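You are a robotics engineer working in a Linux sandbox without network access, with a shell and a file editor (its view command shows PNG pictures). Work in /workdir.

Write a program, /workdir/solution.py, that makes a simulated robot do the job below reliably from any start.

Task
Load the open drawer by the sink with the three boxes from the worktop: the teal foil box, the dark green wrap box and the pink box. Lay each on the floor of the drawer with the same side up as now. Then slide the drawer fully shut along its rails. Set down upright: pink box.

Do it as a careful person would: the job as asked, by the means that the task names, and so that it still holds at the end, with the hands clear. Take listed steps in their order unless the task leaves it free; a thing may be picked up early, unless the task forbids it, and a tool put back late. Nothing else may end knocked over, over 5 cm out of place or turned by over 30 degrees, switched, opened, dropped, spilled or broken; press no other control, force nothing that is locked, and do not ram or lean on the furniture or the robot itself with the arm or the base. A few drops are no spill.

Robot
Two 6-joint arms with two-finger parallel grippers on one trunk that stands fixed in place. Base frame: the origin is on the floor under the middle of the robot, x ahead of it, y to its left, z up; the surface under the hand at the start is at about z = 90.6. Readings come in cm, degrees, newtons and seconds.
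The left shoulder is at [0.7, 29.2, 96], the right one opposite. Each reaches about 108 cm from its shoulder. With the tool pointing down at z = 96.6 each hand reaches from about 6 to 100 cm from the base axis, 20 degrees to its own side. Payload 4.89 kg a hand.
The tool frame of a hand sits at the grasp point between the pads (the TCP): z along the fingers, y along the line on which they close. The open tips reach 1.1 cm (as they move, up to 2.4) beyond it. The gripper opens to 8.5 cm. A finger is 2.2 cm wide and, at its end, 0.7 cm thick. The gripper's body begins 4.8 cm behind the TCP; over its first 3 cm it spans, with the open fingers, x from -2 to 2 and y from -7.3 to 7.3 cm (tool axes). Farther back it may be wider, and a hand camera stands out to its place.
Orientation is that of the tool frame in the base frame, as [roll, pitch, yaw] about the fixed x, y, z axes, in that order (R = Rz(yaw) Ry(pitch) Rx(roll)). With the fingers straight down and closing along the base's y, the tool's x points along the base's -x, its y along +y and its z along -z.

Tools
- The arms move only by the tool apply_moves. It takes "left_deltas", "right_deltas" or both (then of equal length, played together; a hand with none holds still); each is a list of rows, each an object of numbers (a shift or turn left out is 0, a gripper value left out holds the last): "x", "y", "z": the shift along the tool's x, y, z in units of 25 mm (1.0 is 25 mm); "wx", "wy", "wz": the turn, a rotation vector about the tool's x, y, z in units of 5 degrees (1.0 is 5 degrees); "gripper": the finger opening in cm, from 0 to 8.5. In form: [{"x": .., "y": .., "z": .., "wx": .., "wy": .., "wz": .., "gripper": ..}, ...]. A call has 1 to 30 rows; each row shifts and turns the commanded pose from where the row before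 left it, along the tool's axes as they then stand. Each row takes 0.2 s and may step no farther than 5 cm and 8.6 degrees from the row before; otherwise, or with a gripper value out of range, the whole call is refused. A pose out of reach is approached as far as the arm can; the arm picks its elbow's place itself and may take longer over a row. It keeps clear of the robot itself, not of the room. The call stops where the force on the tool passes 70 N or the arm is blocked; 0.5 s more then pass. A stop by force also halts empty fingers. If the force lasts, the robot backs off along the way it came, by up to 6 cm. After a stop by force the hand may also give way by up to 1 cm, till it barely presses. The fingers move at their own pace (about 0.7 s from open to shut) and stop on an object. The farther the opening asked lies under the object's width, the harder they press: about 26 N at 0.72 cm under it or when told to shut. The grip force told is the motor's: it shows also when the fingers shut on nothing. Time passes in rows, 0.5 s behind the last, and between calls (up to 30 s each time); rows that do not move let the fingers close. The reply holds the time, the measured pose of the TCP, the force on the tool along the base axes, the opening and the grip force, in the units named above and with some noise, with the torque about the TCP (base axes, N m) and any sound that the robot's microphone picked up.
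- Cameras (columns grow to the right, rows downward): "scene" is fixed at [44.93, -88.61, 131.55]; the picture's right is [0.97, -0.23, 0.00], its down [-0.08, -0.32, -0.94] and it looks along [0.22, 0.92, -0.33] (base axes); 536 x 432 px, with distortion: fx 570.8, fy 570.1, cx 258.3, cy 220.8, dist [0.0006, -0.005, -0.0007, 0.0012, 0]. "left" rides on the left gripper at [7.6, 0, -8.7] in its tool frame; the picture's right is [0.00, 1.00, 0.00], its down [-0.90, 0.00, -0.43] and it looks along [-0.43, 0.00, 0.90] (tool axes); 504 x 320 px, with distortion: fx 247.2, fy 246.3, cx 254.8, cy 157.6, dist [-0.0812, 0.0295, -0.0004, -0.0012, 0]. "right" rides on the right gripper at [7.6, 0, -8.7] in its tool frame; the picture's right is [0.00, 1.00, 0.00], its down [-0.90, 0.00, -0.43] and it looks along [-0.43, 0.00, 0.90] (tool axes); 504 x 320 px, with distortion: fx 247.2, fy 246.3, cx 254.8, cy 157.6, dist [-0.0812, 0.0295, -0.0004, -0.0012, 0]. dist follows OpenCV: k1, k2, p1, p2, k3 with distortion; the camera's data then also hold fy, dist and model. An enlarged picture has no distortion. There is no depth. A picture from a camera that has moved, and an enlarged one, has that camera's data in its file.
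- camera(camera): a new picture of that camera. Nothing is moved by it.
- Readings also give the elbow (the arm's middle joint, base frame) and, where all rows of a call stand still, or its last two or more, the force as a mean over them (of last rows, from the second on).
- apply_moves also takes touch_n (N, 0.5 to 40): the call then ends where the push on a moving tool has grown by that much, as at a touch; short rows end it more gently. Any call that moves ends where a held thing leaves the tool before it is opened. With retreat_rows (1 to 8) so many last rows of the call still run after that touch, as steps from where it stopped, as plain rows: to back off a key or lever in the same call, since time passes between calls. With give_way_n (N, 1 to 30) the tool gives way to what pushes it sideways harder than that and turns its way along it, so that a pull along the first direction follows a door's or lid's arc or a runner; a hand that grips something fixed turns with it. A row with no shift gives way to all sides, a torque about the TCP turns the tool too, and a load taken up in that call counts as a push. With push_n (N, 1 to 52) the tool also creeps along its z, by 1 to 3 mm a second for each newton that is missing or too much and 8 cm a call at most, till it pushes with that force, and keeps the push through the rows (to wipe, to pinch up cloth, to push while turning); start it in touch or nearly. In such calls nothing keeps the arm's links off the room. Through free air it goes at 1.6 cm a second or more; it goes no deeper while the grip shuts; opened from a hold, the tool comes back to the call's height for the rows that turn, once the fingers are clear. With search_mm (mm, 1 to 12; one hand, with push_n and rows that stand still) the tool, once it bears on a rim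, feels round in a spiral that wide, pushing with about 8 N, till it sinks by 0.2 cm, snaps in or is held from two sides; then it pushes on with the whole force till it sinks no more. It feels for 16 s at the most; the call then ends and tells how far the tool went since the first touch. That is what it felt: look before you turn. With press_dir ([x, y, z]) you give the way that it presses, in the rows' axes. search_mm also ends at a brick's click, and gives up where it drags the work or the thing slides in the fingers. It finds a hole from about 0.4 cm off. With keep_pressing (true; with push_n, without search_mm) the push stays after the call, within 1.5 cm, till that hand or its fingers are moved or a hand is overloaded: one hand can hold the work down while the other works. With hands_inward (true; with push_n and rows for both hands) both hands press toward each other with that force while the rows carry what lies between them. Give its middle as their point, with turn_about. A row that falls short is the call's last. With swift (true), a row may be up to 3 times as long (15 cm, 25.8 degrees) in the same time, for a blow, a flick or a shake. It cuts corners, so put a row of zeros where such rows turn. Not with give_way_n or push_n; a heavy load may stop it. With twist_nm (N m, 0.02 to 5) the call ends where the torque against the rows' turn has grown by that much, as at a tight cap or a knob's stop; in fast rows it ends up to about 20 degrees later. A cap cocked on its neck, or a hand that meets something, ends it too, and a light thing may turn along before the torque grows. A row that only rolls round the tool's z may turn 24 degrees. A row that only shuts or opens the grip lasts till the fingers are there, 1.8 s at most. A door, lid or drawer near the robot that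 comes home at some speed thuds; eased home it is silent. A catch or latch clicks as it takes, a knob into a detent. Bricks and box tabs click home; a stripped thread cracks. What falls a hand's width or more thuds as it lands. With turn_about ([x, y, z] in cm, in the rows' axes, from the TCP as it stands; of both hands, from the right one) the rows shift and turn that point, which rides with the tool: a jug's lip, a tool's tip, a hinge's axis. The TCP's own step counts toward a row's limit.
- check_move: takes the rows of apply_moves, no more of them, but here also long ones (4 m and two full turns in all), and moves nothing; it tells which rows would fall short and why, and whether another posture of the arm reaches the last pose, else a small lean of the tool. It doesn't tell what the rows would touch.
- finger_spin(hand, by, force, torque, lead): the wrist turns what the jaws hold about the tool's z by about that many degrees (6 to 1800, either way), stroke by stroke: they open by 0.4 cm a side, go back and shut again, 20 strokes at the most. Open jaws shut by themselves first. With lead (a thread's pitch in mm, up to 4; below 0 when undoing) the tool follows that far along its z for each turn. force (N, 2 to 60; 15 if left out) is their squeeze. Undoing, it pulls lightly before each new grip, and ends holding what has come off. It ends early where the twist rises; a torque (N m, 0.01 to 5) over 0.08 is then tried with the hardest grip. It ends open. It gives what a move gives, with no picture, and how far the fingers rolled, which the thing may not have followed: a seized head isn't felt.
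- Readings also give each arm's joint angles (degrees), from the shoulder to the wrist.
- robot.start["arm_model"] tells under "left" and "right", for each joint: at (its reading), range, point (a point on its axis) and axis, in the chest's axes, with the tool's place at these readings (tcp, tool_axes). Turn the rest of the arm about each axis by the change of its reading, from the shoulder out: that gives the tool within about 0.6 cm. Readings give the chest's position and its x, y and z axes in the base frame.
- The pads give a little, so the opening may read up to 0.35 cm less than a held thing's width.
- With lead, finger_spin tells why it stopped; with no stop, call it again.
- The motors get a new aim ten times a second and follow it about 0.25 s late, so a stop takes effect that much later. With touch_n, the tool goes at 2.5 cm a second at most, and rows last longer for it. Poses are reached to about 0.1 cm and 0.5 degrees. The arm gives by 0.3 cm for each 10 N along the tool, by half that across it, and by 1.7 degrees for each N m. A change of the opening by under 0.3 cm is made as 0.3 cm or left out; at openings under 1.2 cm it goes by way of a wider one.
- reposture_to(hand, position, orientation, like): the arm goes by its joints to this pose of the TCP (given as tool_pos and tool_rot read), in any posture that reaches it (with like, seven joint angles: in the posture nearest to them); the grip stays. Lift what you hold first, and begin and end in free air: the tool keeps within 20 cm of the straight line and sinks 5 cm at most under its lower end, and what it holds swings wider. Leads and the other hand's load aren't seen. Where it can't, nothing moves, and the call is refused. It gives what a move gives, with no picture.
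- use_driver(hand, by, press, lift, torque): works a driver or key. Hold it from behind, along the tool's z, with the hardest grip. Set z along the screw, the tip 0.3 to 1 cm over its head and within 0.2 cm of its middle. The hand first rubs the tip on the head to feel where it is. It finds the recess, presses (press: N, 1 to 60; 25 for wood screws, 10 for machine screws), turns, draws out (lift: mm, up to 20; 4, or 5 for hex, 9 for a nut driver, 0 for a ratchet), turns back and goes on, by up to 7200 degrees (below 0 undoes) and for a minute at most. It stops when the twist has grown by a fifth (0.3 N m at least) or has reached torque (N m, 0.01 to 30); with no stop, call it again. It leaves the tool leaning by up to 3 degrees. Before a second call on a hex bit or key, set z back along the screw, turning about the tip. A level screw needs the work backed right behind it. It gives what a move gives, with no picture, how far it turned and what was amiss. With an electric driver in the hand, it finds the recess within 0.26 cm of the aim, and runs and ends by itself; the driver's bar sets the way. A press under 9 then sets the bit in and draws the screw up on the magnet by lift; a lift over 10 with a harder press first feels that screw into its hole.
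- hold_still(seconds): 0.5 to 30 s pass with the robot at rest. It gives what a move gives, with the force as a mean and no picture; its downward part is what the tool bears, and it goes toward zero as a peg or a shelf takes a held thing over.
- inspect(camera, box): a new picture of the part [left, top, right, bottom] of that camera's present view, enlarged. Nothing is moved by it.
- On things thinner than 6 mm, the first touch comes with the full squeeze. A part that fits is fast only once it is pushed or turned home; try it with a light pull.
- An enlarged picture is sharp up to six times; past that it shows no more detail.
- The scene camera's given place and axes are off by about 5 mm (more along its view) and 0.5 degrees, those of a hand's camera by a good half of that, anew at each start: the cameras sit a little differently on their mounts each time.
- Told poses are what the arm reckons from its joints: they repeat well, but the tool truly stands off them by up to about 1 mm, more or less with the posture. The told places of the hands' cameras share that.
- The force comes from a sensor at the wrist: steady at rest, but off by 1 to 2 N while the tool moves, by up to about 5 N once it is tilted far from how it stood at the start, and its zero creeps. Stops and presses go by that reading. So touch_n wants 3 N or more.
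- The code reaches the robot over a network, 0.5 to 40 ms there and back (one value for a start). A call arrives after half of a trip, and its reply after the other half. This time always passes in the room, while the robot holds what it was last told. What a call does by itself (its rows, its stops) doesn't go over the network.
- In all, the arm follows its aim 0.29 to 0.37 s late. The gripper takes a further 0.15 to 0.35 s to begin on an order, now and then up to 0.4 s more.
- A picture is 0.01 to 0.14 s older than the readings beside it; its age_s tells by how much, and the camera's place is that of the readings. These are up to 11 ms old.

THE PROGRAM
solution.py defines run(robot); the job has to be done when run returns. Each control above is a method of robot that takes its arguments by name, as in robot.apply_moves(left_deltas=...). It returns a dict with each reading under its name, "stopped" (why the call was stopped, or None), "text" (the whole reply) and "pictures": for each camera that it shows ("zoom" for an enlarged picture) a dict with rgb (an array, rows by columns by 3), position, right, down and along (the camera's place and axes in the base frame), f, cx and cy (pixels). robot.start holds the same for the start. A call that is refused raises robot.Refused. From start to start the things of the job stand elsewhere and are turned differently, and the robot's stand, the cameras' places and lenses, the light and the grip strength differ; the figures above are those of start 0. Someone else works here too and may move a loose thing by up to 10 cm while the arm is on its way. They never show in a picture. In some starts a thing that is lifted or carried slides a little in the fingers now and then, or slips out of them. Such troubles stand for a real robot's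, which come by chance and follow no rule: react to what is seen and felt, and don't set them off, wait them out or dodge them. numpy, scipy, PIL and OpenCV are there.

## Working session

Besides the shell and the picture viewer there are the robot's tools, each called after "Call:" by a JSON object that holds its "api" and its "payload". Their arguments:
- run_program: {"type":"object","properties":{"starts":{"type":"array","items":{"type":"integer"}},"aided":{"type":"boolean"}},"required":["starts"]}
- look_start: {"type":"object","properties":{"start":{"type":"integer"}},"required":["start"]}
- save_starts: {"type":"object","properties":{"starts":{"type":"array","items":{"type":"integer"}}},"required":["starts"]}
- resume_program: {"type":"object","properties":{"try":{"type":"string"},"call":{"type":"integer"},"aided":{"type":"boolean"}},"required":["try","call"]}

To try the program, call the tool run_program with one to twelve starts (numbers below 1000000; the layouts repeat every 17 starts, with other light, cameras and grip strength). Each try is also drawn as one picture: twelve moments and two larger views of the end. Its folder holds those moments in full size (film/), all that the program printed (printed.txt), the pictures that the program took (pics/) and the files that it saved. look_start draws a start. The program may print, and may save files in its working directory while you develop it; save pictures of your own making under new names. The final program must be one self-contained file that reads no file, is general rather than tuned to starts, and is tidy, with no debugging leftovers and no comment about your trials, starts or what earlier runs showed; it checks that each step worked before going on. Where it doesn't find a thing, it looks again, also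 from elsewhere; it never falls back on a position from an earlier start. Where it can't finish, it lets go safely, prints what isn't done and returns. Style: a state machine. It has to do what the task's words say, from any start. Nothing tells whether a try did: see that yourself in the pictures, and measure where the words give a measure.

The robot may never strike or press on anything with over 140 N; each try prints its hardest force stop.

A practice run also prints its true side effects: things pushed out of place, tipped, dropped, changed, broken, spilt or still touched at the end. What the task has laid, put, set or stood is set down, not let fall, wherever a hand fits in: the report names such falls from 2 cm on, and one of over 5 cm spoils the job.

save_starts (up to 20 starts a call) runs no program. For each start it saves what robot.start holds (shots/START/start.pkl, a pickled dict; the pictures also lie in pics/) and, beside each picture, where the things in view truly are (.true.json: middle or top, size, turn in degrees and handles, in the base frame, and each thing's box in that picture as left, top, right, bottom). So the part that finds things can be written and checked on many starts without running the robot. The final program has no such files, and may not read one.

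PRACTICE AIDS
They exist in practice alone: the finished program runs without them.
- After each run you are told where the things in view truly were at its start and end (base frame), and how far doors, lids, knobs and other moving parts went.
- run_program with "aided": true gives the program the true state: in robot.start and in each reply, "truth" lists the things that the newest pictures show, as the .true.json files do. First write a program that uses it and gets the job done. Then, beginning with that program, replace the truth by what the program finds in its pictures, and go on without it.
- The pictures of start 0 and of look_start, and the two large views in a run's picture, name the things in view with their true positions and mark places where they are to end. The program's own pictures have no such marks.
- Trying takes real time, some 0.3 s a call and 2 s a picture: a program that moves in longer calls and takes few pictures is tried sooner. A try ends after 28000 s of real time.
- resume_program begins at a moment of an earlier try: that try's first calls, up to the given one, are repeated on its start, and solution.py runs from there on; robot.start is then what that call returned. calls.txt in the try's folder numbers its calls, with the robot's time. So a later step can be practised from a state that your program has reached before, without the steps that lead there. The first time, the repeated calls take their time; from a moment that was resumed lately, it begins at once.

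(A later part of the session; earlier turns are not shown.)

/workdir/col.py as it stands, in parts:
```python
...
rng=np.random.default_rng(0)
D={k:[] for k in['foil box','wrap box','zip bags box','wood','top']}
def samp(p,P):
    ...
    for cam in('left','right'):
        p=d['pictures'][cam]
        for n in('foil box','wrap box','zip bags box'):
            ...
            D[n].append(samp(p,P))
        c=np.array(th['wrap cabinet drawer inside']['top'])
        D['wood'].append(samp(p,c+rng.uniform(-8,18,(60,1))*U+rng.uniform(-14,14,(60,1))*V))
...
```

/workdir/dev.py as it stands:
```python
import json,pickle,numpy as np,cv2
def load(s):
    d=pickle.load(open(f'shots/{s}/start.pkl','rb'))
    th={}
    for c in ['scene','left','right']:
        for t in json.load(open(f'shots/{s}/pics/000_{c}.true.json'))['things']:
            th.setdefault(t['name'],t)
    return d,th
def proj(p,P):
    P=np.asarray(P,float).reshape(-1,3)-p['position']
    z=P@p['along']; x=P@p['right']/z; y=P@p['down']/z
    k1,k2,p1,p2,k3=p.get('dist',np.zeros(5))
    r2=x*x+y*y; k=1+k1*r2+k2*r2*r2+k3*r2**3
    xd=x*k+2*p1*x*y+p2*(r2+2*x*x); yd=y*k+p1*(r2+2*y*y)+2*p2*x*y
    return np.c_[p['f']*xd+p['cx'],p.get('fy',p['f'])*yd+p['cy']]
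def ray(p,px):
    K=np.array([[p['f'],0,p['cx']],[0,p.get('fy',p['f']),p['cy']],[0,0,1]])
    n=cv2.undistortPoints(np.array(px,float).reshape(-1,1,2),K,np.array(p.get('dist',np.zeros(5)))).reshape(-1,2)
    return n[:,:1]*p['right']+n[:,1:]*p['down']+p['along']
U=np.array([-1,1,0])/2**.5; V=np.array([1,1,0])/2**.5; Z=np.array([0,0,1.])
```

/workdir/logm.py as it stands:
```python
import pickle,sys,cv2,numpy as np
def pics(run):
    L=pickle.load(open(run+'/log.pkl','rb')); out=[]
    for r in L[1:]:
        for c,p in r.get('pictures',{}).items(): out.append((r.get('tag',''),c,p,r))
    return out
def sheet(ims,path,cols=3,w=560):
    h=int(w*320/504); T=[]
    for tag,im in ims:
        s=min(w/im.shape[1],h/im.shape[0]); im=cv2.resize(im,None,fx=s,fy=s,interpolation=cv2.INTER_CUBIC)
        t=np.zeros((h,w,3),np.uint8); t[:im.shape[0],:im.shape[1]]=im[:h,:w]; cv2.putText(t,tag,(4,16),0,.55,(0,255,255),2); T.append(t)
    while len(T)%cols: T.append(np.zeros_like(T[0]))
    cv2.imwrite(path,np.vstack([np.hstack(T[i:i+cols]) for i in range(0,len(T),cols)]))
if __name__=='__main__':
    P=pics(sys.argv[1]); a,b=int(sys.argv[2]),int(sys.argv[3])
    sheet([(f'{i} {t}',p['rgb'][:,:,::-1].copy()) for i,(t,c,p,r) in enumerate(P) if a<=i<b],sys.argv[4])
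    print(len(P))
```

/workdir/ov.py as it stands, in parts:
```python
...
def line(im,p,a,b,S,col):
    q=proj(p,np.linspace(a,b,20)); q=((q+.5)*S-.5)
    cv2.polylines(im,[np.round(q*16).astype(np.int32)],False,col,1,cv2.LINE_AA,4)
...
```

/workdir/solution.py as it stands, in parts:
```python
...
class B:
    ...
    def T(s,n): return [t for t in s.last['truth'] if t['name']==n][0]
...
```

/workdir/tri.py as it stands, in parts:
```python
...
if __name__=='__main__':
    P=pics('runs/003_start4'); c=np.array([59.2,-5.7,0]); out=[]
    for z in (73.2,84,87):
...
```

View /workdir/v/a.png

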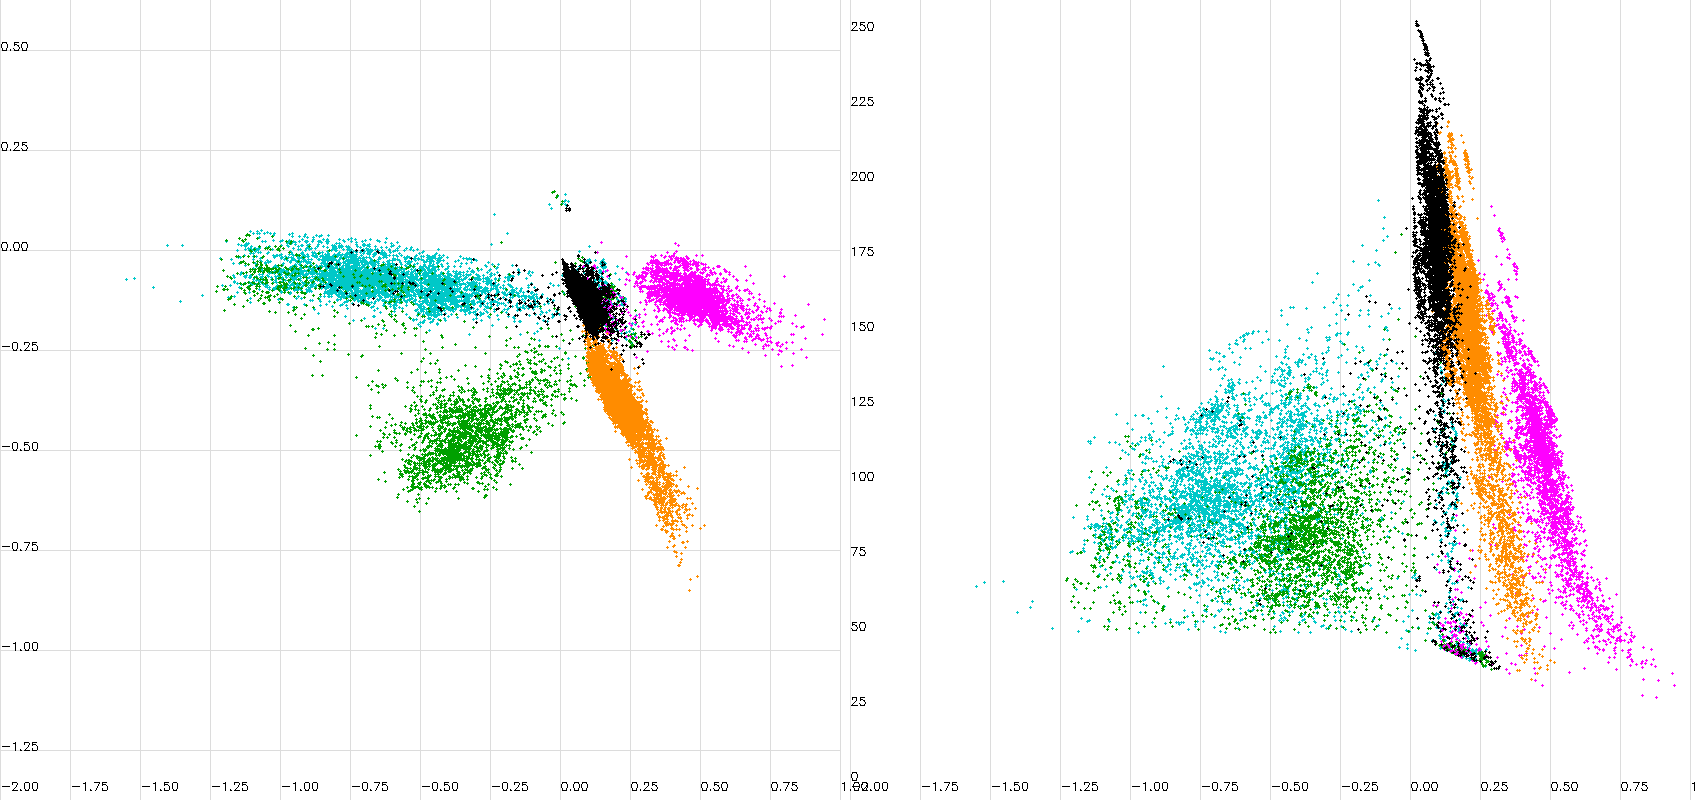

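```bash
cd /workdir; cat > col2.py <<'E'
from dev import *
rng=np.random.default_rng(0)
def chroma(rgb):
    im=cv2.GaussianBlur(rgb.astype(np.float32),(0,0),.8)
    L=im.mean(2); n=(L+18)*(285-L)/200
    c=np.dstack([im[...,0]-im[...,1],im[...,2]-im[...,1]])/n[...,None]
    pale=(L>np.percentile(L,45))&(L<235)
    grey=np.array([.13,-.17]); 
    for r in(.22,.15,.12):
        near=c[pale&(np.linalg.norm(c-grey,axis=2)<r)]
        if len(near)>3000: grey=np.median(near,0)
    return c-grey,L,grey
D={k:[] for k in['foil box','wrap box','zip bags box','wood','top']}
G=[]
def samp(p,im,P):
    q=proj(p,P); h,w=p['rgb'].shape[:2]; ok=(q[:,0]>2)&(q[:,0]<w-3)&(q[:,1]>2)&(q[:,1]<h-3)
    c=im[q[ok,1].round().astype(int),q[ok,0].round().astype(int)]
    return c[c[:,2]>40]
for s in range(57):
    d,th=load(s)
    for cam in('left','right'):
        p=d['pictures'][cam]; c,L,g=chroma(p['rgb']); im=np.dstack([c,L]); G.append(g)
        for n in('foil box','wrap box','zip bags box'):
            t=th[n]; a=np.radians(t['yaw']); R=np.array([[np.cos(a),-np.sin(a),0],[np.sin(a),np.cos(a),0],[0,0,1]])
            P=(rng.uniform(-1,1,(60,3))*(np.array(t['size'])/2-1))@R.T+t['centre']
            D[n].append(samp(p,im,P))
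        c=np.array(th['wrap cabinet drawer inside']['top'])
        D['wood'].append(samp(p,im,c+rng.uniform(-8,18,(60,1))*U+rng.uniform(-14,14,(60,1))*V))
        D['top'].append(samp(p,im,c+18.2*Z+rng.uniform(-19,-14,(60,1))*U+rng.uniform(-40,10,(60,1))*V))
G=np.array(G); print(G.mean(0),G.std(0),G.min(0),G.max(0))
im=np.full((800,1700,3),255,np.uint8)
X=lambda a:int((a+1.5)*330); Y=lambda b:int(300-b*500)
for a in np.arange(-1.5,1.01,.25): cv2.line(im,(X(a),0),(X(a),800),(220,220,220)); cv2.putText(im,f'{a:.2f}',(X(a),790),0,.4,(0,0,0)); cv2.line(im,(X(a)+850,0),(X(a)+850,800),(220,220,220)); cv2.putText(im,f'{a:.2f}',(X(a)+850,790),0,.4,(0,0,0))
for b in np.arange(-1.25,.6,.25): cv2.line(im,(0,Y(b)),(840,Y(b)),(220,220,220)); cv2.putText(im,f'{b:.2f}',(0,Y(b)),0,.4,(0,0,0))
for g in range(0,256,25): cv2.putText(im,str(g),(850,780-g*3),0,.4,(0,0,0))
for n,col in zip(D,[(200,200,0),(0,160,0),(255,0,255),(0,140,255),(0,0,0)]):
    for a,b,L in np.vstack(D[n]):
        cv2.circle(im,(X(a),Y(b)),1,col,-1); cv2.circle(im,(X(a)+850,int(780-L*3)),1,col,-1)
cv2.imwrite('v/a.png',im)
E
python3 col2.py
```

```text
[ 0.16963157 -0.17257328] [0.04340068 0.04266971] [ 0.0778138  -0.27168712] [ 0.26280868 -0.08570901]
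```

View /workdir/v/a.png

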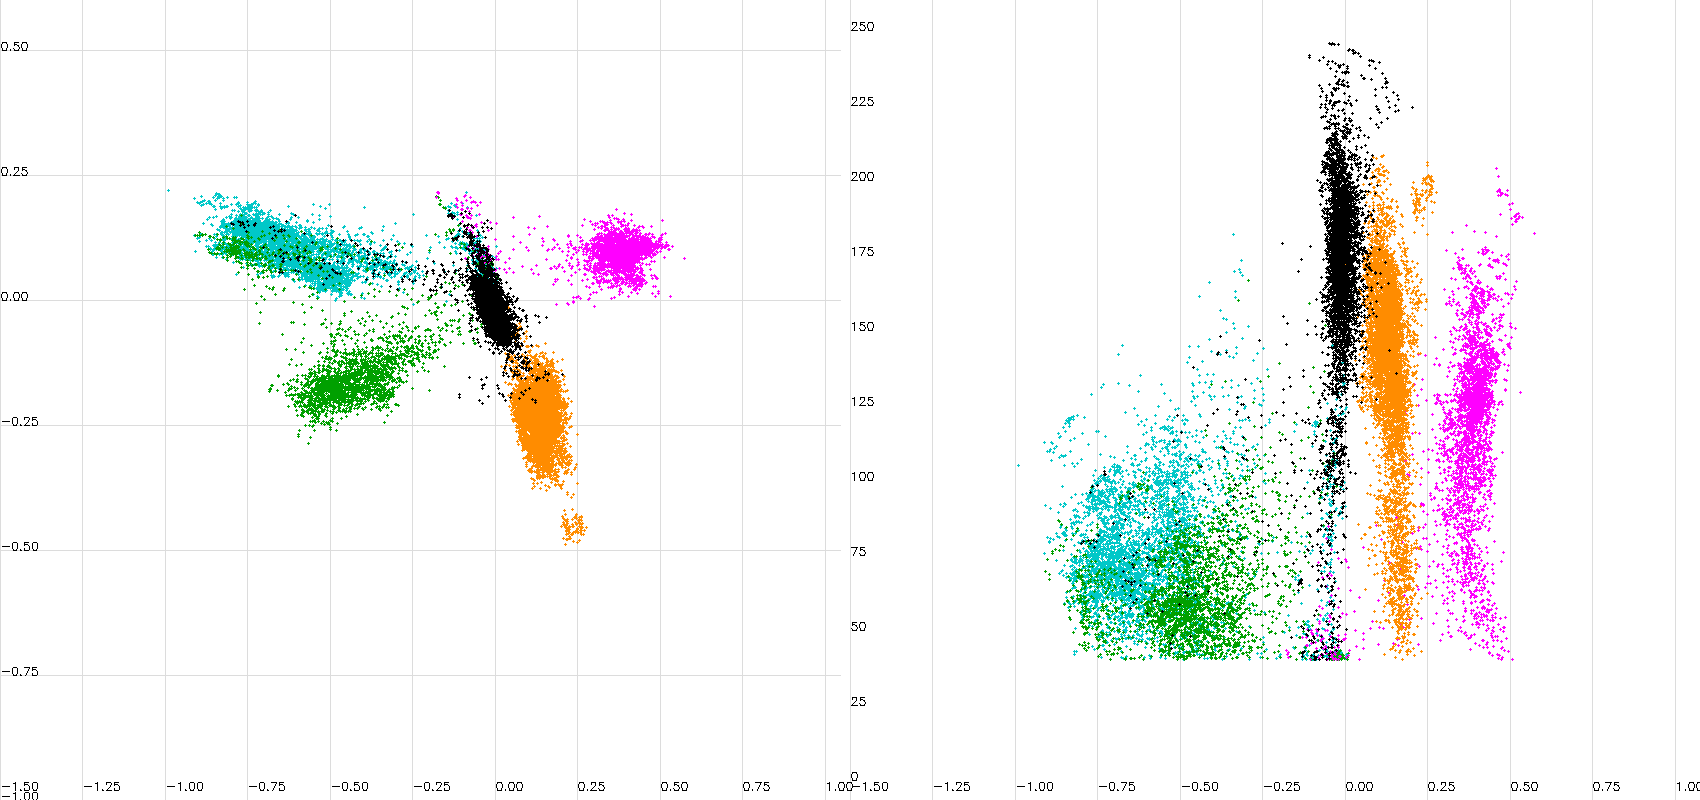

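```bash
mkdir -p /workdir/parts; cd /workdir; cat > parts/a_head.py <<'E'
"""Load the three boxes into the open drawer and slide the drawer shut.

The right hand does the work; the left hand only holds its camera as a second eye.
Things are found by fitting their shapes to the pictures. Lengths are in cm.
"""
import itertools
from dataclasses import dataclass, field

import cv2
import numpy as np
from scipy.optimize import least_squares
from scipy.spatial.transform import Rotation

UP = np.array([0.0, 0.0, 1.0])

# Length, width and height of the boxes, in the order in which they are loaded.
BOX_SIZES = {
    "foil box": np.array([31.0, 5.0, 5.0]),
    "wrap box": np.array([31.0, 5.0, 5.0]),
    "pink box": np.array([16.0, 6.0, 8.0]),
}

# The drawer's shape in its own frame: origin in the middle of its floor, x out along
# the rails, y across, z up.
INNER_FRONT, INNER_SIDE = 20.0, 15.0
OUTER_SIDE, RIM, UNDERSIDE = 16.0, 10.3, -1.0
PANEL_BACK, PANEL_FACE, PANEL_SIDE, PANEL_TOP = 21.2, 23.1, 19.0, 14.0
WORKTOP_UNDERSIDE, WORKTOP = 14.4, 18.2
USUAL_EDGE = -13.3
TOLD_WORKTOP_Z = 90.6


def turn(axis, degrees):
    return Rotation.from_euler(axis, degrees, degrees=True).as_matrix()


def ramp(value, low, high):
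    return np.clip((value - low) / (high - low), 0.0, 1.0)


def wrap(degrees, period=360.0):
    return (degrees + period / 2) % period - period / 2


def bearing(vector):
    return float(np.degrees(np.arctan2(vector[1], vector[0])))


@dataclass
class Pose:
    """A place and a set of axes (the matrix's columns)."""
    place: np.ndarray
    axes: np.ndarray

    def out(self, local):
        return np.asarray(local, float) @ self.axes.T + self.place

    def into(self, points):
        return (np.asarray(points, float) - self.place) @ self.axes

    def carry(self, local):
        return Pose(self.out(local.place), self.axes @ local.axes)

    def relative(self, other):
        return Pose(self.into(other.place), self.axes.T @ other.axes)

    def nudged(self, step):
        """Moved along and turned about (degrees) its own axes."""
        return self.carry(Pose(step[:3], Rotation.from_rotvec(step[3:6], degrees=True).as_matrix()))

    def shifted(self, shift):
        return Pose(self.place + shift, self.axes)

    @property
    def yaw(self):
        return bearing(self.axes[:, 0])


E
cat > parts/b_view.py <<'E'
# ---------------------------------------------------------------- pictures

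class View:
    """One undistorted picture with its camera's pose and its colour maps."""
    BORDER = 14

    def __init__(self, name, picture, mounts):
        self.name, self.mounts = name, mounts
        self.told = Pose(np.array(picture["position"], float), Rotation.from_matrix(
            np.column_stack([picture["right"], picture["down"], picture["along"]])).as_matrix())
        self.focal = np.array([picture["f"], picture.get("fy", picture["f"])], float)
        self.centre = np.array([picture["cx"], picture["cy"]], float) + self.BORDER
        raw = np.asarray(picture["rgb"], np.float32)
        self.size = np.array(raw.shape[1::-1]) + 2 * self.BORDER
        lens = np.diag([*self.focal, 1.0])
        padded = lens.copy()
        lens[:2, 2], padded[:2, 2] = self.centre - self.BORDER, self.centre
        x, y = cv2.initUndistortRectifyMap(lens, np.array(picture.get("dist", np.zeros(5)), float),
                                           None, padded, tuple(map(int, self.size)), cv2.CV_32FC1)
        self.seen = ((x >= 0) & (x <= raw.shape[1] - 1)
                     & (y >= 0) & (y <= raw.shape[0] - 1)).astype(np.float32)
        self.rgb = cv2.GaussianBlur(cv2.remap(raw, x, y, cv2.INTER_LINEAR,
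                                              borderMode=cv2.BORDER_REPLICATE), (0, 0), 0.7)
        self.maps = self._colour_maps()

    def _colour_maps(self):
        """How much each pixel looks like each material, from 0 to 1."""
        light = self.rgb.mean(axis=2)
        spread = (light + 18) * (285 - light) / 200
        chroma = (self.rgb[..., [0, 2]] - self.rgb[..., 1:2]) / spread[..., None]
        pale = chroma[(light > np.percentile(light, 45)) & (light < 235)][::5]
        grey = np.array([0.17, -0.17], np.float32)
        for radius in (0.17, 0.13, 0.11):
            near = pale[np.linalg.norm(pale - grey, axis=1) < radius]
            if len(near) > 1500:
                grey = np.median(near, axis=0)
        red, blue = np.moveaxis(chroma - grey, 2, 0)
        tint = red + 0.45 * blue
        lit = ramp(light, 14, 28)
        greenish = ramp(-tint, 0.16, 0.32) * lit
        yellowish = ramp(-blue / np.maximum(-tint, 0.1), 0.0, 0.16)
        maps = {
            "foil box": greenish * (1 - yellowish),
            "wrap box": greenish * yellowish,
            "pink box": ramp(tint, 0.2, 0.36) * ramp(blue, -0.12, -0.04) * lit,
            "wood": ramp(-blue, 0.06, 0.22) * (1 - ramp(np.abs(tint - 0.03), 0.15, 0.25)) * lit,
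            "light": np.log(light + 20),
            "dark": 1 - ramp(light, 35, 55),
        }
        return {name: values.astype(np.float32) for name, values in maps.items()}

    @property
    def pose(self):
        return self.told.nudged(self.mounts[self.name])

    def project(self, points, pose=None):
        local = (pose or self.pose).into(points)
        return local[..., :2] / np.maximum(local[..., 2:], 0.5) * self.focal + self.centre

    def on_level(self, pixels, z):
        """Where the rays through these pixels meet the level plane at z."""
        pose = self.pose
        flat = (np.asarray(pixels, float) - self.centre) / self.focal
        rays = np.concatenate([flat, np.ones_like(flat[..., :1])], axis=-1) @ pose.axes.T
        return pose.place + rays * (z - pose.place[2]) / np.minimum(rays[..., 2:], -0.05)

    def find_edges(self, points, tangents, inner, material, reach, contrast):
        """Look across predicted edges for the place where a material ends.

        `inner` are points on the material's side. Gives the points whose edge was found,
        the pixels of those edges, their normals, and how many points were in the picture.
        """
        pixels = self.project(points)
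        along = self.project(points + 0.1 * tangents) - pixels
        along /= np.linalg.norm(along, axis=1, keepdims=True) + 1e-9
        normals = along[:, ::-1] * [1, -1]
        normals *= np.where(np.sum(normals * (pixels - self.project(inner)), 1) < 0, -1, 1)[:, None]
        offsets = np.arange(-reach - 4, reach + 4.1, 0.5)
        lines = pixels[:, None] + offsets[None, :, None] * normals[:, None]

        def profile(image):
            return sum(sample(image, lines + k * along[:, None]) for k in (-1.5, 0, 1.5)) / 3

        seen, amount, colour = profile(self.seen) > 0.99, profile(self.maps[material]), profile(self.rgb)
        step = (amount[:, :-8] - amount[:, 8:]) * (seen[:, :-8] & seen[:, 8:])
        near = np.exp(-0.5 * (offsets[4:-4] / reach) ** 2) * (np.abs(offsets[4:-4]) <= reach)
        best = np.argmax(step * near, axis=1)
        rows = np.arange(len(points))
        window = best[:, None] + 4 + np.arange(-3, 4)
        change = colour[rows[:, None], window + 1] - colour[rows[:, None], window - 1]
        jump = colour[rows, best + 8] - colour[rows, best]
        slope = np.maximum(np.sum(change * jump[:, None], axis=2), 0)
        weight = np.maximum(slope - 0.5 * slope.max(axis=1, keepdims=True), 0) + 1e-9
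        shift = np.sum(weight * offsets[window], axis=1) / weight.sum(axis=1)
        in_picture = seen[:, len(offsets) // 2] & (self.pose.into(points)[:, 2] > 1.5)
        found = in_picture & (step[rows, best] > contrast)
        return found, (pixels + shift[:, None] * normals)[found], normals[found], int(in_picture.sum())


def sample(image, pixels):
    """The image's values at an (n, m, 2) array of pixels; zero outside of it."""
    return cv2.remap(image, np.clip(pixels, -9, 9000).astype(np.float32), None, cv2.INTER_LINEAR)


def edge_points(view, frame, edges, spacing=5.0):
    """Points along (start, end, inward) edges of a frame, evenly spread in the picture."""
    parts = []
    fine = np.linspace(0, 1, 41)[:, None]
    for start, end, inward in edges:
        start, end = np.array(start, float), np.array(end, float)
        pixels = np.clip(view.project(frame.out(start + fine * (end - start))), -5, view.size + 5)
        run = np.append(0, np.cumsum(np.linalg.norm(np.diff(pixels, axis=0), axis=1) + 1e-6))
        count = int(np.clip(run[-1] / spacing, 2, 24))
        share = np.interp((np.arange(count) + 0.5) / count * run[-1], run, fine[:, 0])
        local = start + share[:, None] * (end - start)
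        tangent = (end - start) / np.linalg.norm(end - start)
        parts.append(np.stack([local, np.tile(tangent, (count, 1)), local + 0.2 * np.array(inward)]))
    local, tangents, inner = np.concatenate(parts, axis=1)
    return local, tangents @ frame.axes.T, frame.out(inner)


def climb(score, guesses, spread, rng, rounds=14, keep=24, brood=14):
    """The best parameters near these guesses, by a shrinking random search."""
    scores = score(guesses)
    for k in range(rounds):
        best = np.argsort(-scores)[:keep]
        young = np.repeat(guesses[best], brood, axis=0)
        young += rng.normal(size=young.shape) * spread * 0.82 ** k
        guesses, scores = np.vstack([guesses[best], young]), np.append(scores[best], score(young))
    return guesses[np.argmax(scores)], float(scores.max())


E
cat > parts/c_drawer.py <<'E'
# ---------------------------------------------------------------- the drawer

@dataclass
class Drawer:
    pose: Pose
    edge: float = USUAL_EDGE    # x of the worktop's front edge in the drawer's frame

    @property
    def worktop_z(self):
        return self.pose.place[2] + WORKTOP


def find_drawer(views, rng):
    """A rough pose: a wooden rectangle with a bright panel at one end, or None."""
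    def grid(xs, ys, z):
        return np.array([[x, y, z] for x in xs for y in ys], float)

    along, across = np.linspace(-8, 17, 7), np.linspace(-14, 14, 7)
    flank = np.array([-21, -18, 18, 21])
    template = [("wood", 1.0, grid(np.linspace(-11, 18, 7), across, RIM)),
                ("wood", -0.6, grid(along, flank, RIM)),
                ("wood", -0.3, grid([-16, -19], across, WORKTOP)),
                ("wood", -0.3, grid([22.2, 26, 29], across, PANEL_TOP)),
                ("light", 0.25, grid([22.2], across * 1.2, PANEL_TOP)),
                ("light", -0.25, grid([25, 30], across * 1.2, PANEL_TOP))]
    floor = TOLD_WORKTOP_Z - WORKTOP

    def score(guesses):
        axes = Rotation.from_euler("z", guesses[:, 2:], degrees=True).as_matrix()
        places = np.column_stack([guesses[:, :2], np.full(len(guesses), floor)])
        total = np.zeros(len(guesses))
        for material, weight, local in template:
            points = places[:, None] + local @ axes.transpose(0, 2, 1)
            amount, seen = 0.0, 1.0
            for view in views:
                pixels = view.project(points)
                usual = 0.0 if material == "wood" else np.median(view.maps[material])
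                amount += sample((view.maps[material] - usual) * view.seen, pixels).sum(axis=1)
                seen += np.maximum(sample(view.seen, pixels), 0.5).sum(axis=1)
            total += weight * amount / seen
        return total

    spots = np.vstack([view.on_level(np.argwhere(view.maps["wood"] * view.seen > 0.8)[:, ::-1], floor + RIM)
                       for view in views])
    if len(spots) < 2000:
        return None
    guesses = np.column_stack([spots[rng.integers(len(spots), size=5000), :2], rng.uniform(0, 360, 5000)])
    best, quality = climb(score, guesses, np.array([3.0, 3.0, 8.0]), rng, keep=40)
    return Drawer(Pose(np.array([best[0], best[1], floor]), turn("z", best[2]))) if quality > 0.45 else None


def drawer_edges(drawer, eye):
    """The drawer's clear edges from this eye: (material, follows the worktop, edges)."""
    eye = drawer.pose.into(eye)
    walls = []
    for side in (-1, 1):
        z = RIM if side * eye[1] < OUTER_SIDE else UNDERSIDE
        walls.append(((drawer.edge + 5, side * OUTER_SIDE, z), (16, side * OUTER_SIDE, z), (0, -side, 0)))
    panel = [((x, -PANEL_SIDE + 1, PANEL_TOP), (x, PANEL_SIDE - 1, PANEL_TOP), (inward, 0, 0))
             for x, inward in ((PANEL_BACK, 1), (PANEL_FACE, -1))]
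    panel += [((PANEL_BACK + 0.5, y, PANEL_TOP), (PANEL_FACE - 0.5, y, PANEL_TOP), (0, -np.sign(y), 0))
              for y in (-PANEL_SIDE, PANEL_SIDE)]
    z = WORKTOP_UNDERSIDE if eye[0] > drawer.edge else WORKTOP
    brink = [((drawer.edge, -11, z), (drawer.edge, 11, z), (1, 0, 0))]
    return [("wood", False, walls), ("light", False, panel), ("wood", True, brink)]


def fit_drawer(drawer, views, mounts, reaches=(12, 6, 3, 2)):
    """Fit the drawer's edges in all views, and with them the cameras' true mounts.

    Gives the drawer and the share of the edges looked for that lie where it puts them.
    """
    names = sorted({view.name for view in views})
    slack = np.array([0.3, 0.3, 0.3, 0.3, 0.3, 0.3])
    for reach in reaches:
        marks, sought = [], 0
        for view in views:
            for material, on_worktop, edges in drawer_edges(drawer, view.pose.place):
                local, tangents, inner = edge_points(view, drawer.pose, edges)
                found, pixels, normals, count = view.find_edges(
                    drawer.pose.out(local), tangents, inner, material, reach, 0.2)
                marks.append((view, on_worktop, local[found], pixels, normals))
                sought += count

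        def unpack(x):
            moved = Drawer(drawer.pose.nudged(np.array([*x[:3], 0, 0, x[3]])), drawer.edge + x[4])
            return moved, dict(zip(names, x[5:].reshape(-1, 6)))

        def misses(x):
            moved, mount = unpack(x)
            eyes = {id(view): view.told.nudged(mount[view.name]) for view in views}
            return np.concatenate([np.sum(normals * (view.project(
                moved.pose.out(local + [x[4] * on_worktop, 0, 0]), eyes[id(view)]) - pixels), axis=1)
                for view, on_worktop, local, pixels, normals in marks])

        def residuals(x):
            height = unpack(x)[0].worktop_z - TOLD_WORKTOP_Z
            return np.concatenate([0.5 * soften(misses(x), reach / 3), x[:5] / 10, [height / 1.5],
                                   (x[5:].reshape(-1, 6) / slack).ravel()])

        x = least_squares(residuals, np.concatenate([np.zeros(5), *(mounts[n] for n in names)]), max_nfev=12).x
        share = np.sum(np.abs(misses(x)) < 1.2) / max(sought, 1)
        drawer, mount = unpack(x)
        mounts.update(mount)
    return drawer, share


def soften(misses, scale):
    """Residuals under which far outliers lose their pull."""
    return misses / np.sqrt(1 + (misses / scale) ** 2)


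E
cat > build.py <<'E'
import glob,sys
src=''.join(open(f).read() for f in sorted(glob.glob('parts/[a-y]_*.py')))
open('core.py','w').write(src.rstrip()+'\n')
E
cat > t_dr.py <<'E'
from dev import *
import core as S, time, sys
rng=np.random.default_rng(0)
for s in range(57):
    d,th=load(s); t0=time.time()
    m={c:np.zeros(6) for c in('left','right')}
    vs=[S.View(c,d['pictures'][c],m) for c in m]
    dr=S.find_drawer(vs,rng); c=np.array(th['wrap cabinet drawer inside']['top'])
    if dr is None: print(s,'none'); continue
    t1=time.time()
    e=dr.pose.place-c
    d2,sh=S.fit_drawer(dr,vs,m); e2=d2.pose.place-c
    print(s,np.round([e@U,e@V,dr.pose.yaw],1),np.round([e2@U,e2@V,e2[2],d2.pose.yaw,d2.edge,sh],2),f'{t1-t0:.1f} {time.time()-t1:.1f}')
E
python3 build.py; python3 t_dr.py
```

```text
0 [ -0.5   0.7 134.8] [-1.3000e-01 -3.0000e-02 -2.2000e-01  1.3498e+02 -1.3680e+01  7.7000e-01] 0.3 0.2
1 [ -0.3  -0.8 134.2] [-5.0000e-02 -1.3000e-01  1.1000e-01  1.3485e+02 -1.4420e+01  8.2000e-01] 0.3 0.2
2 [ -0.7   1.3 134.5] [ 3.2000e-01  2.1000e-01 -1.1000e-01  1.3504e+02 -1.4190e+01  9.7000e-01] 0.3 0.1
3 [ -0.3  -1.3 133.7] [-1.9000e-01 -4.8000e-01 -5.0000e-02  1.3494e+02 -1.3440e+01  6.9000e-01] 0.3 0.2
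4 [-1.000e-01 -9.000e-01  1.363e+02] [-5.0000e-02  1.0000e-01 -5.8000e-01  1.3499e+02 -1.3930e+01  9.1000e-01] 0.3 0.2
5 [ -0.9  -0.9 134.5] [ -0.43   0.35  -0.21 134.7  -14.52   0.89] 0.3 0.1
6 [ -1.   -1.6 135.2] [  0.18  -0.28  -0.33 135.09 -14.13   0.79] 0.3 0.1
7 [ -0.7  -1.7 134.9] [ 1.3000e-01 -5.0000e-02 -5.4000e-01  1.3492e+02 -1.4170e+01  8.2000e-01] 0.3 0.2
8 [ -0.7  -1.3 136.3] [-8.0000e-02 -1.7000e-01 -3.7000e-01  1.3536e+02 -1.3630e+01  8.8000e-01] 0.3 0.2
9 [ -0.9  -1.4 135. ] [  0.16   0.    -0.43 135.   -14.42   0.82] 0.3 0.1
10 [ -0.2  -1.4 134.4] [ 1.5000e-01 -3.4000e-01  3.0000e-02  1.3505e+02 -1.4170e+01  7.1000e-01] 0.3 0.2
11 [  0.   -1.4 135.5] [ 1.2000e-01 -2.1000e-01  2.1000e-01  1.3508e+02 -1.3570e+01  9.1000e-01] 0.3 0.1
12 [-1.000e-01 -9.000e-01  1.351e+02] [ 3.1000e-01  1.0000e-02 -2.7000e-01  1.3511e+02 -1.3460e+01  8.2000e-01] 0.3 0.2
13 [-1.000e-01  4.000e-01  1.343e+02] [  0.62   0.23  -0.27 135.15 -14.07   0.87] 0.3 0.1
14 [ -0.3  -1.5 134.2] [-2.0000e-01  1.3000e-01 -5.2000e-01  1.3512e+02 -1.3810e+01  7.8000e-01] 0.3 0.2
15 [ -0.8  -1.4 135. ] [ 7.0000e-02 -3.0000e-02 -3.7000e-01  1.3498e+02 -1.4390e+01  9.4000e-01] 0.3 0.1
16 [ -1.1   0.5 134.4] [ -0.68  -0.15   0.14 135.08 -14.53   0.68] 0.3 0.2
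17 [  6.1   0.  -46.9] [  7.44   0.17  -0.12 -44.97 -13.64   0.7 ] 0.3 0.1
18 [ -0.2   1.1 134.2] [  0.17   0.51   0.31 135.03 -13.54   0.73] 0.3 0.2
19 [ -0.6   0.3 137.1] [ 9.0000e-02  1.1000e-01 -1.8000e-01  1.3504e+02 -1.4210e+01  8.9000e-01] 0.3 0.1
20 [ -0.6  -1.2 135.4] [ 3.0000e-01  1.1000e-01 -1.5000e-01  1.3493e+02 -1.4040e+01  8.4000e-01] 0.3 0.1
21 [ -0.5  -1.5 134.9] [ 5.0000e-02  1.1000e-01 -4.1000e-01  1.3502e+02 -1.4210e+01  8.5000e-01] 0.3 0.2
22 [ -0.5  -1.5 135.1] [-2.1000e-01  5.0000e-02 -0.0000e+00  1.3519e+02 -1.4400e+01  8.7000e-01] 0.3 0.2
23 [ -0.9   0.7 135.2] [-1.3000e-01  1.3000e-01 -8.8000e-01  1.3481e+02 -1.4170e+01  8.5000e-01] 0.3 0.2
24 [  0.3  -0.6 134.5] [-1.7000e-01 -6.0000e-02 -5.4000e-01  1.3498e+02 -1.3730e+01  7.9000e-01] 0.2 0.1
25 [-7.000e-01 -1.000e-01  1.368e+02] [-2.0000e-02  4.0000e-01 -1.0700e+00  1.3505e+02 -1.4300e+01  9.1000e-01] 0.3 0.1
26 [-6.000e-01  1.000e-01  1.357e+02] [  0.28   0.29  -0.15 135.04 -14.13   0.98] 0.2 0.1
27 [ -1.2  -1.  134.9] [-8.0000e-02  2.7000e-01 -2.5000e-01  1.3492e+02 -1.4190e+01  8.5000e-01] 0.2 0.1
28 [ -0.4  -1.4 135.5] [ 4.5000e-01  2.2000e-01 -1.2000e-01  1.3497e+02 -1.4060e+01  9.0000e-01] 0.3 0.1
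29 [  0.2  -1.3 133.6] [ 1.3000e-01  6.0000e-02 -3.3000e-01  1.3532e+02 -1.4490e+01  7.7000e-01] 0.3 0.1
30 [ -0.8   0.5 133.5] [-4.4000e-01  7.0000e-02 -1.3000e-01  1.3512e+02 -1.3650e+01  8.0000e-01] 0.3 0.1
31 [  0.3  -1.2 135.1] [ 1.1000e-01  2.6000e-01 -6.3000e-01  1.3513e+02 -1.4170e+01  8.1000e-01] 0.3 0.1
32 [ -0.4  -1.5 135.5] [ 4.2000e-01 -6.0000e-02 -3.6000e-01  1.3529e+02 -1.4150e+01  8.5000e-01] 0.3 0.1
33 [  0.4  -0.6 134.5] [-8.0000e-02  1.7000e-01  4.0000e-02  1.3499e+02 -1.3670e+01  7.6000e-01] 0.3 0.1
34 [ -0.7   0.6 135.2] [ 2.1000e-01  0.0000e+00 -5.0000e-02  1.3496e+02 -1.4330e+01  8.3000e-01] 0.3 0.1
35 [ -1.1  -1.6 134.9] [-5.5000e-01  3.0000e-02 -5.2000e-01  1.3511e+02 -1.4470e+01  7.3000e-01] 0.3 0.1
36 [ -0.7  -0.2 134.5] [-5.0000e-02  7.0000e-02 -3.8000e-01  1.3473e+02 -1.3520e+01  8.1000e-01] 0.3 0.1
37 [ -1.2  -0.7 136.3] [ -0.65   0.33  -0.54 135.16 -13.59   0.88] 0.2 0.1
38 [-1.000e-01 -1.500e+00  1.344e+02] [ 1.9000e-01  5.0000e-02 -6.3000e-01  1.3484e+02 -1.4080e+01  8.5000e-01] 0.3 0.1
39 [ -0.8  -1.6 135.1] [ -0.33   0.22  -0.81 134.98 -14.36   0.81] 0.3 0.1
40 [ -0.7  -0.9 134.4] [ -0.42   0.29  -0.48 135.28 -13.06   0.74] 0.3 0.1
41 [  1.   -1.2 136.7] [-1.3000e-01  1.0000e-01 -3.5000e-01  1.3502e+02 -1.4630e+01  7.5000e-01] 0.2 0.1
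42 [ -0.5  -0.6 135.9] [ -0.62   0.15  -0.22 135.02 -12.09   0.89] 0.3 0.1
43 [ -0.6  -1.2 135.3] [ 1.7000e-01  4.0000e-02 -1.2000e-01  1.3495e+02 -1.4220e+01  7.9000e-01] 0.3 0.1
44 [ -0.3  -1.2 135.7] [-9.0000e-02 -2.1000e-01  4.1000e-01  1.3499e+02 -1.3230e+01  7.5000e-01] 0.3 0.2
45 [ -0.   -0.8 132.3] [ 9.0000e-02 -1.8000e-01 -2.3000e-01  1.3518e+02 -1.3690e+01  8.0000e-01] 0.2 0.1
46 [-1.000e-01 -1.000e+00  1.346e+02] [  0.2    0.56  -0.87 135.38 -14.23   0.83] 0.3 0.2
47 [ -0.2   0.2 133.9] [-0.0000e+00 -2.0000e-01  6.0000e-02  1.3499e+02 -1.3730e+01  9.2000e-01] 0.2 0.1
48 [ 1.000e-01 -1.100e+00  1.349e+02] [ 2.4000e-01 -1.6000e-01 -1.0000e-01  1.3486e+02 -1.4250e+01  7.9000e-01] 0.3 0.1
49 [ -0.3   0.5 134.2] [ 1.1000e-01  7.0000e-02 -1.0000e-02  1.3484e+02 -1.4150e+01  8.9000e-01] 0.3 0.1
50 [  0.3   0.4 133.7] [ 5.4000e-01  9.0000e-02  3.7000e-01  1.3523e+02 -1.4260e+01  8.5000e-01] 0.3 0.1
51 [-8.000e-01 -1.000e-01  1.349e+02] [ 4.0000e-02  6.0000e-02 -4.7000e-01  1.3493e+02 -1.4210e+01  8.6000e-01] 0.2 0.1
52 [ -0.7  -1.5 135. ] [  0.21  -0.18   0.2  134.65 -14.42   0.79] 0.3 0.1
53 [  5.   -0.7 -38.6] [  6.8    0.29  -0.56 -45.13 -10.34   0.65] 0.3 0.1
54 [ -0.2  -1.1 135.4] [  0.57   0.19  -0.2  134.95 -14.29   0.84] 0.3 0.1
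55 [ -0.9   0.3 135.3] [ 1.2000e-01 -3.3000e-01 -3.0000e-01  1.3474e+02 -1.4230e+01  7.8000e-01] 0.3 0.1
56 [ -0.4  -0.7 135.2] [-3.8000e-01 -3.5000e-01 -9.0000e-02  1.3511e+02 -1.2820e+01  7.1000e-01] 0.2 0.1
```

```bash
cd /workdir; echo "np.set_printoptions(suppress=True,linewidth=200,precision=2)" >> dev.py; cat > t_dim.py <<'E'
from dev import *
from logm import pics
import core as S
from scipy.optimize import least_squares
m={c:np.zeros(6) for c in('left','right')}
VS=[]
for s in range(57):
    d,th=load(s); c=np.array(th['wrap cabinet drawer inside']['top'])
    for n in m: VS.append((S.View(n,d['pictures'][n],m),S.Pose(c,S.turn('z',135))))
P=pics('runs/003_start4')
for i in (0,1,2,3,4,5,6,7,8,9): VS.append((S.View('left',P[i][2],m),S.Pose(np.array([59.2,-5.7,73.2]),S.turn('z',135))))
E={'rim-':('wood',(-8,-16,10.3),(16,-16,10.3),(0,1,0),lambda e:e[1]>-15),
'rim+':('wood',(-8,16,10.3),(16,16,10.3),(0,-1,0),lambda e:e[1]<15),
'bot-':('wood',(-8,-16,-1),(16,-16,-1),(0,1,0),lambda e:e[1]<-17),
'bot+':('wood',(-8,16,-1),(16,16,-1),(0,-1,0),lambda e:e[1]>17),
'back':('light',(21.2,-18,14),(21.2,18,14),(1,0,0),lambda e:True),
'face':('light',(23.1,-18,14),(23.1,18,14),(-1,0,0),lambda e:e[0]<22),
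'end+':('light',(21.7,19,14),(22.6,19,14),(0,-1,0),lambda e:e[1]<18),
'end-':('light',(21.7,-19,14),(22.6,-19,14),(0,1,0),lambda e:e[1]>-18),
'wt_under':('wood',(-13.5,-11,14.4),(-13.5,11,14.4),(1,0,0),lambda e:e[0]>-12),
'wt_top':('wood',(-13.5,-11,18.2),(-13.5,11,18.2),(1,0,0),lambda e:e[0]<-14.5)}
for k,(mat,a,b,inw,ok) in E.items():
    off=np.zeros(3); inw=np.abs(inw)*1.
    for reach in(8,4):
        M=[]
        for v,fr in VS:
            if not ok(fr.into(v.pose.place)): continue
            l,t,i=S.edge_points(v,fr,[(a+off,b+off,E[k][3])])
            f,px,n,c=v.find_edges(fr.out(l),t,i,mat,reach,.2)
            if f.sum()>=2: M.append((v,fr,l[f]-off,px,n))
        res=lambda x:np.array([np.median(np.sum(n*(v.project(fr.out(l+x[0]*inw+x[1]*Z))-px),1)) for v,fr,l,px,n in M])
        r=least_squares(lambda x:np.append(res(x),x*.1),[0,0],loss='soft_l1',f_scale=2); off=r.x[0]*inw+r.x[1]*Z
    sd=np.sqrt(np.diag(np.linalg.inv(r.jac.T@r.jac)))*res(r.x).std()
    print(k,len(M),np.array(a)+off,'sd',sd,'res',res(r.x).std())
E
python3 t_dim.py; python3 - <<'E'
import sys; sys.path.insert(0,'/workdir')
import os; os.chdir('/workdir')
from dev import *
D=np.array([[*load(s)[0]['pictures'][c]['dist'],load(s)[0]['pictures'][c]['f']] for s in range(57) for c in('left','right')]); print(D.min(0),D.max(0))
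E
```

```text
rim- 119 [ -8.   -16.17   9.68] sd [0.07 0.09] res 1.2304491806465385
rim+ 64 [-8.   16.15  9.86] sd [0.12 0.32] res 2.033159529770831
bot- 2 [ -8.   -15.79  -0.91] sd [0.68 2.27] res 0.2363604836485375
bot+ 57 [-8.   15.75 -0.96] sd [0.14 0.51] res 1.1512790993260837
back 99 [ 21.08 -18.    13.64] sd [0.04 0.11] res 2.0497754565705875
face 39 [ 23.12 -18.    13.46] sd [0.17 0.32] res 2.5843507442270788
end+ 12 [21.7  19.23 13.48] sd [0.11 0.25] res 1.412206090140985
end- 59 [ 21.7  -19.1   13.42] sd [0.13 0.26] res 1.0608038393977866
wt_under 108 [-13.56 -11.    15.15] sd [0.06 0.1 ] res 1.516955553750733
wt_top 10 [-13.43 -11.    17.26] sd [0.16 0.76] res 1.363644607571991
[ -0.08   0.03  -0.    -0.     0.   247.2 ] [ -0.08   0.03  -0.    -0.     0.   247.2 ]
```

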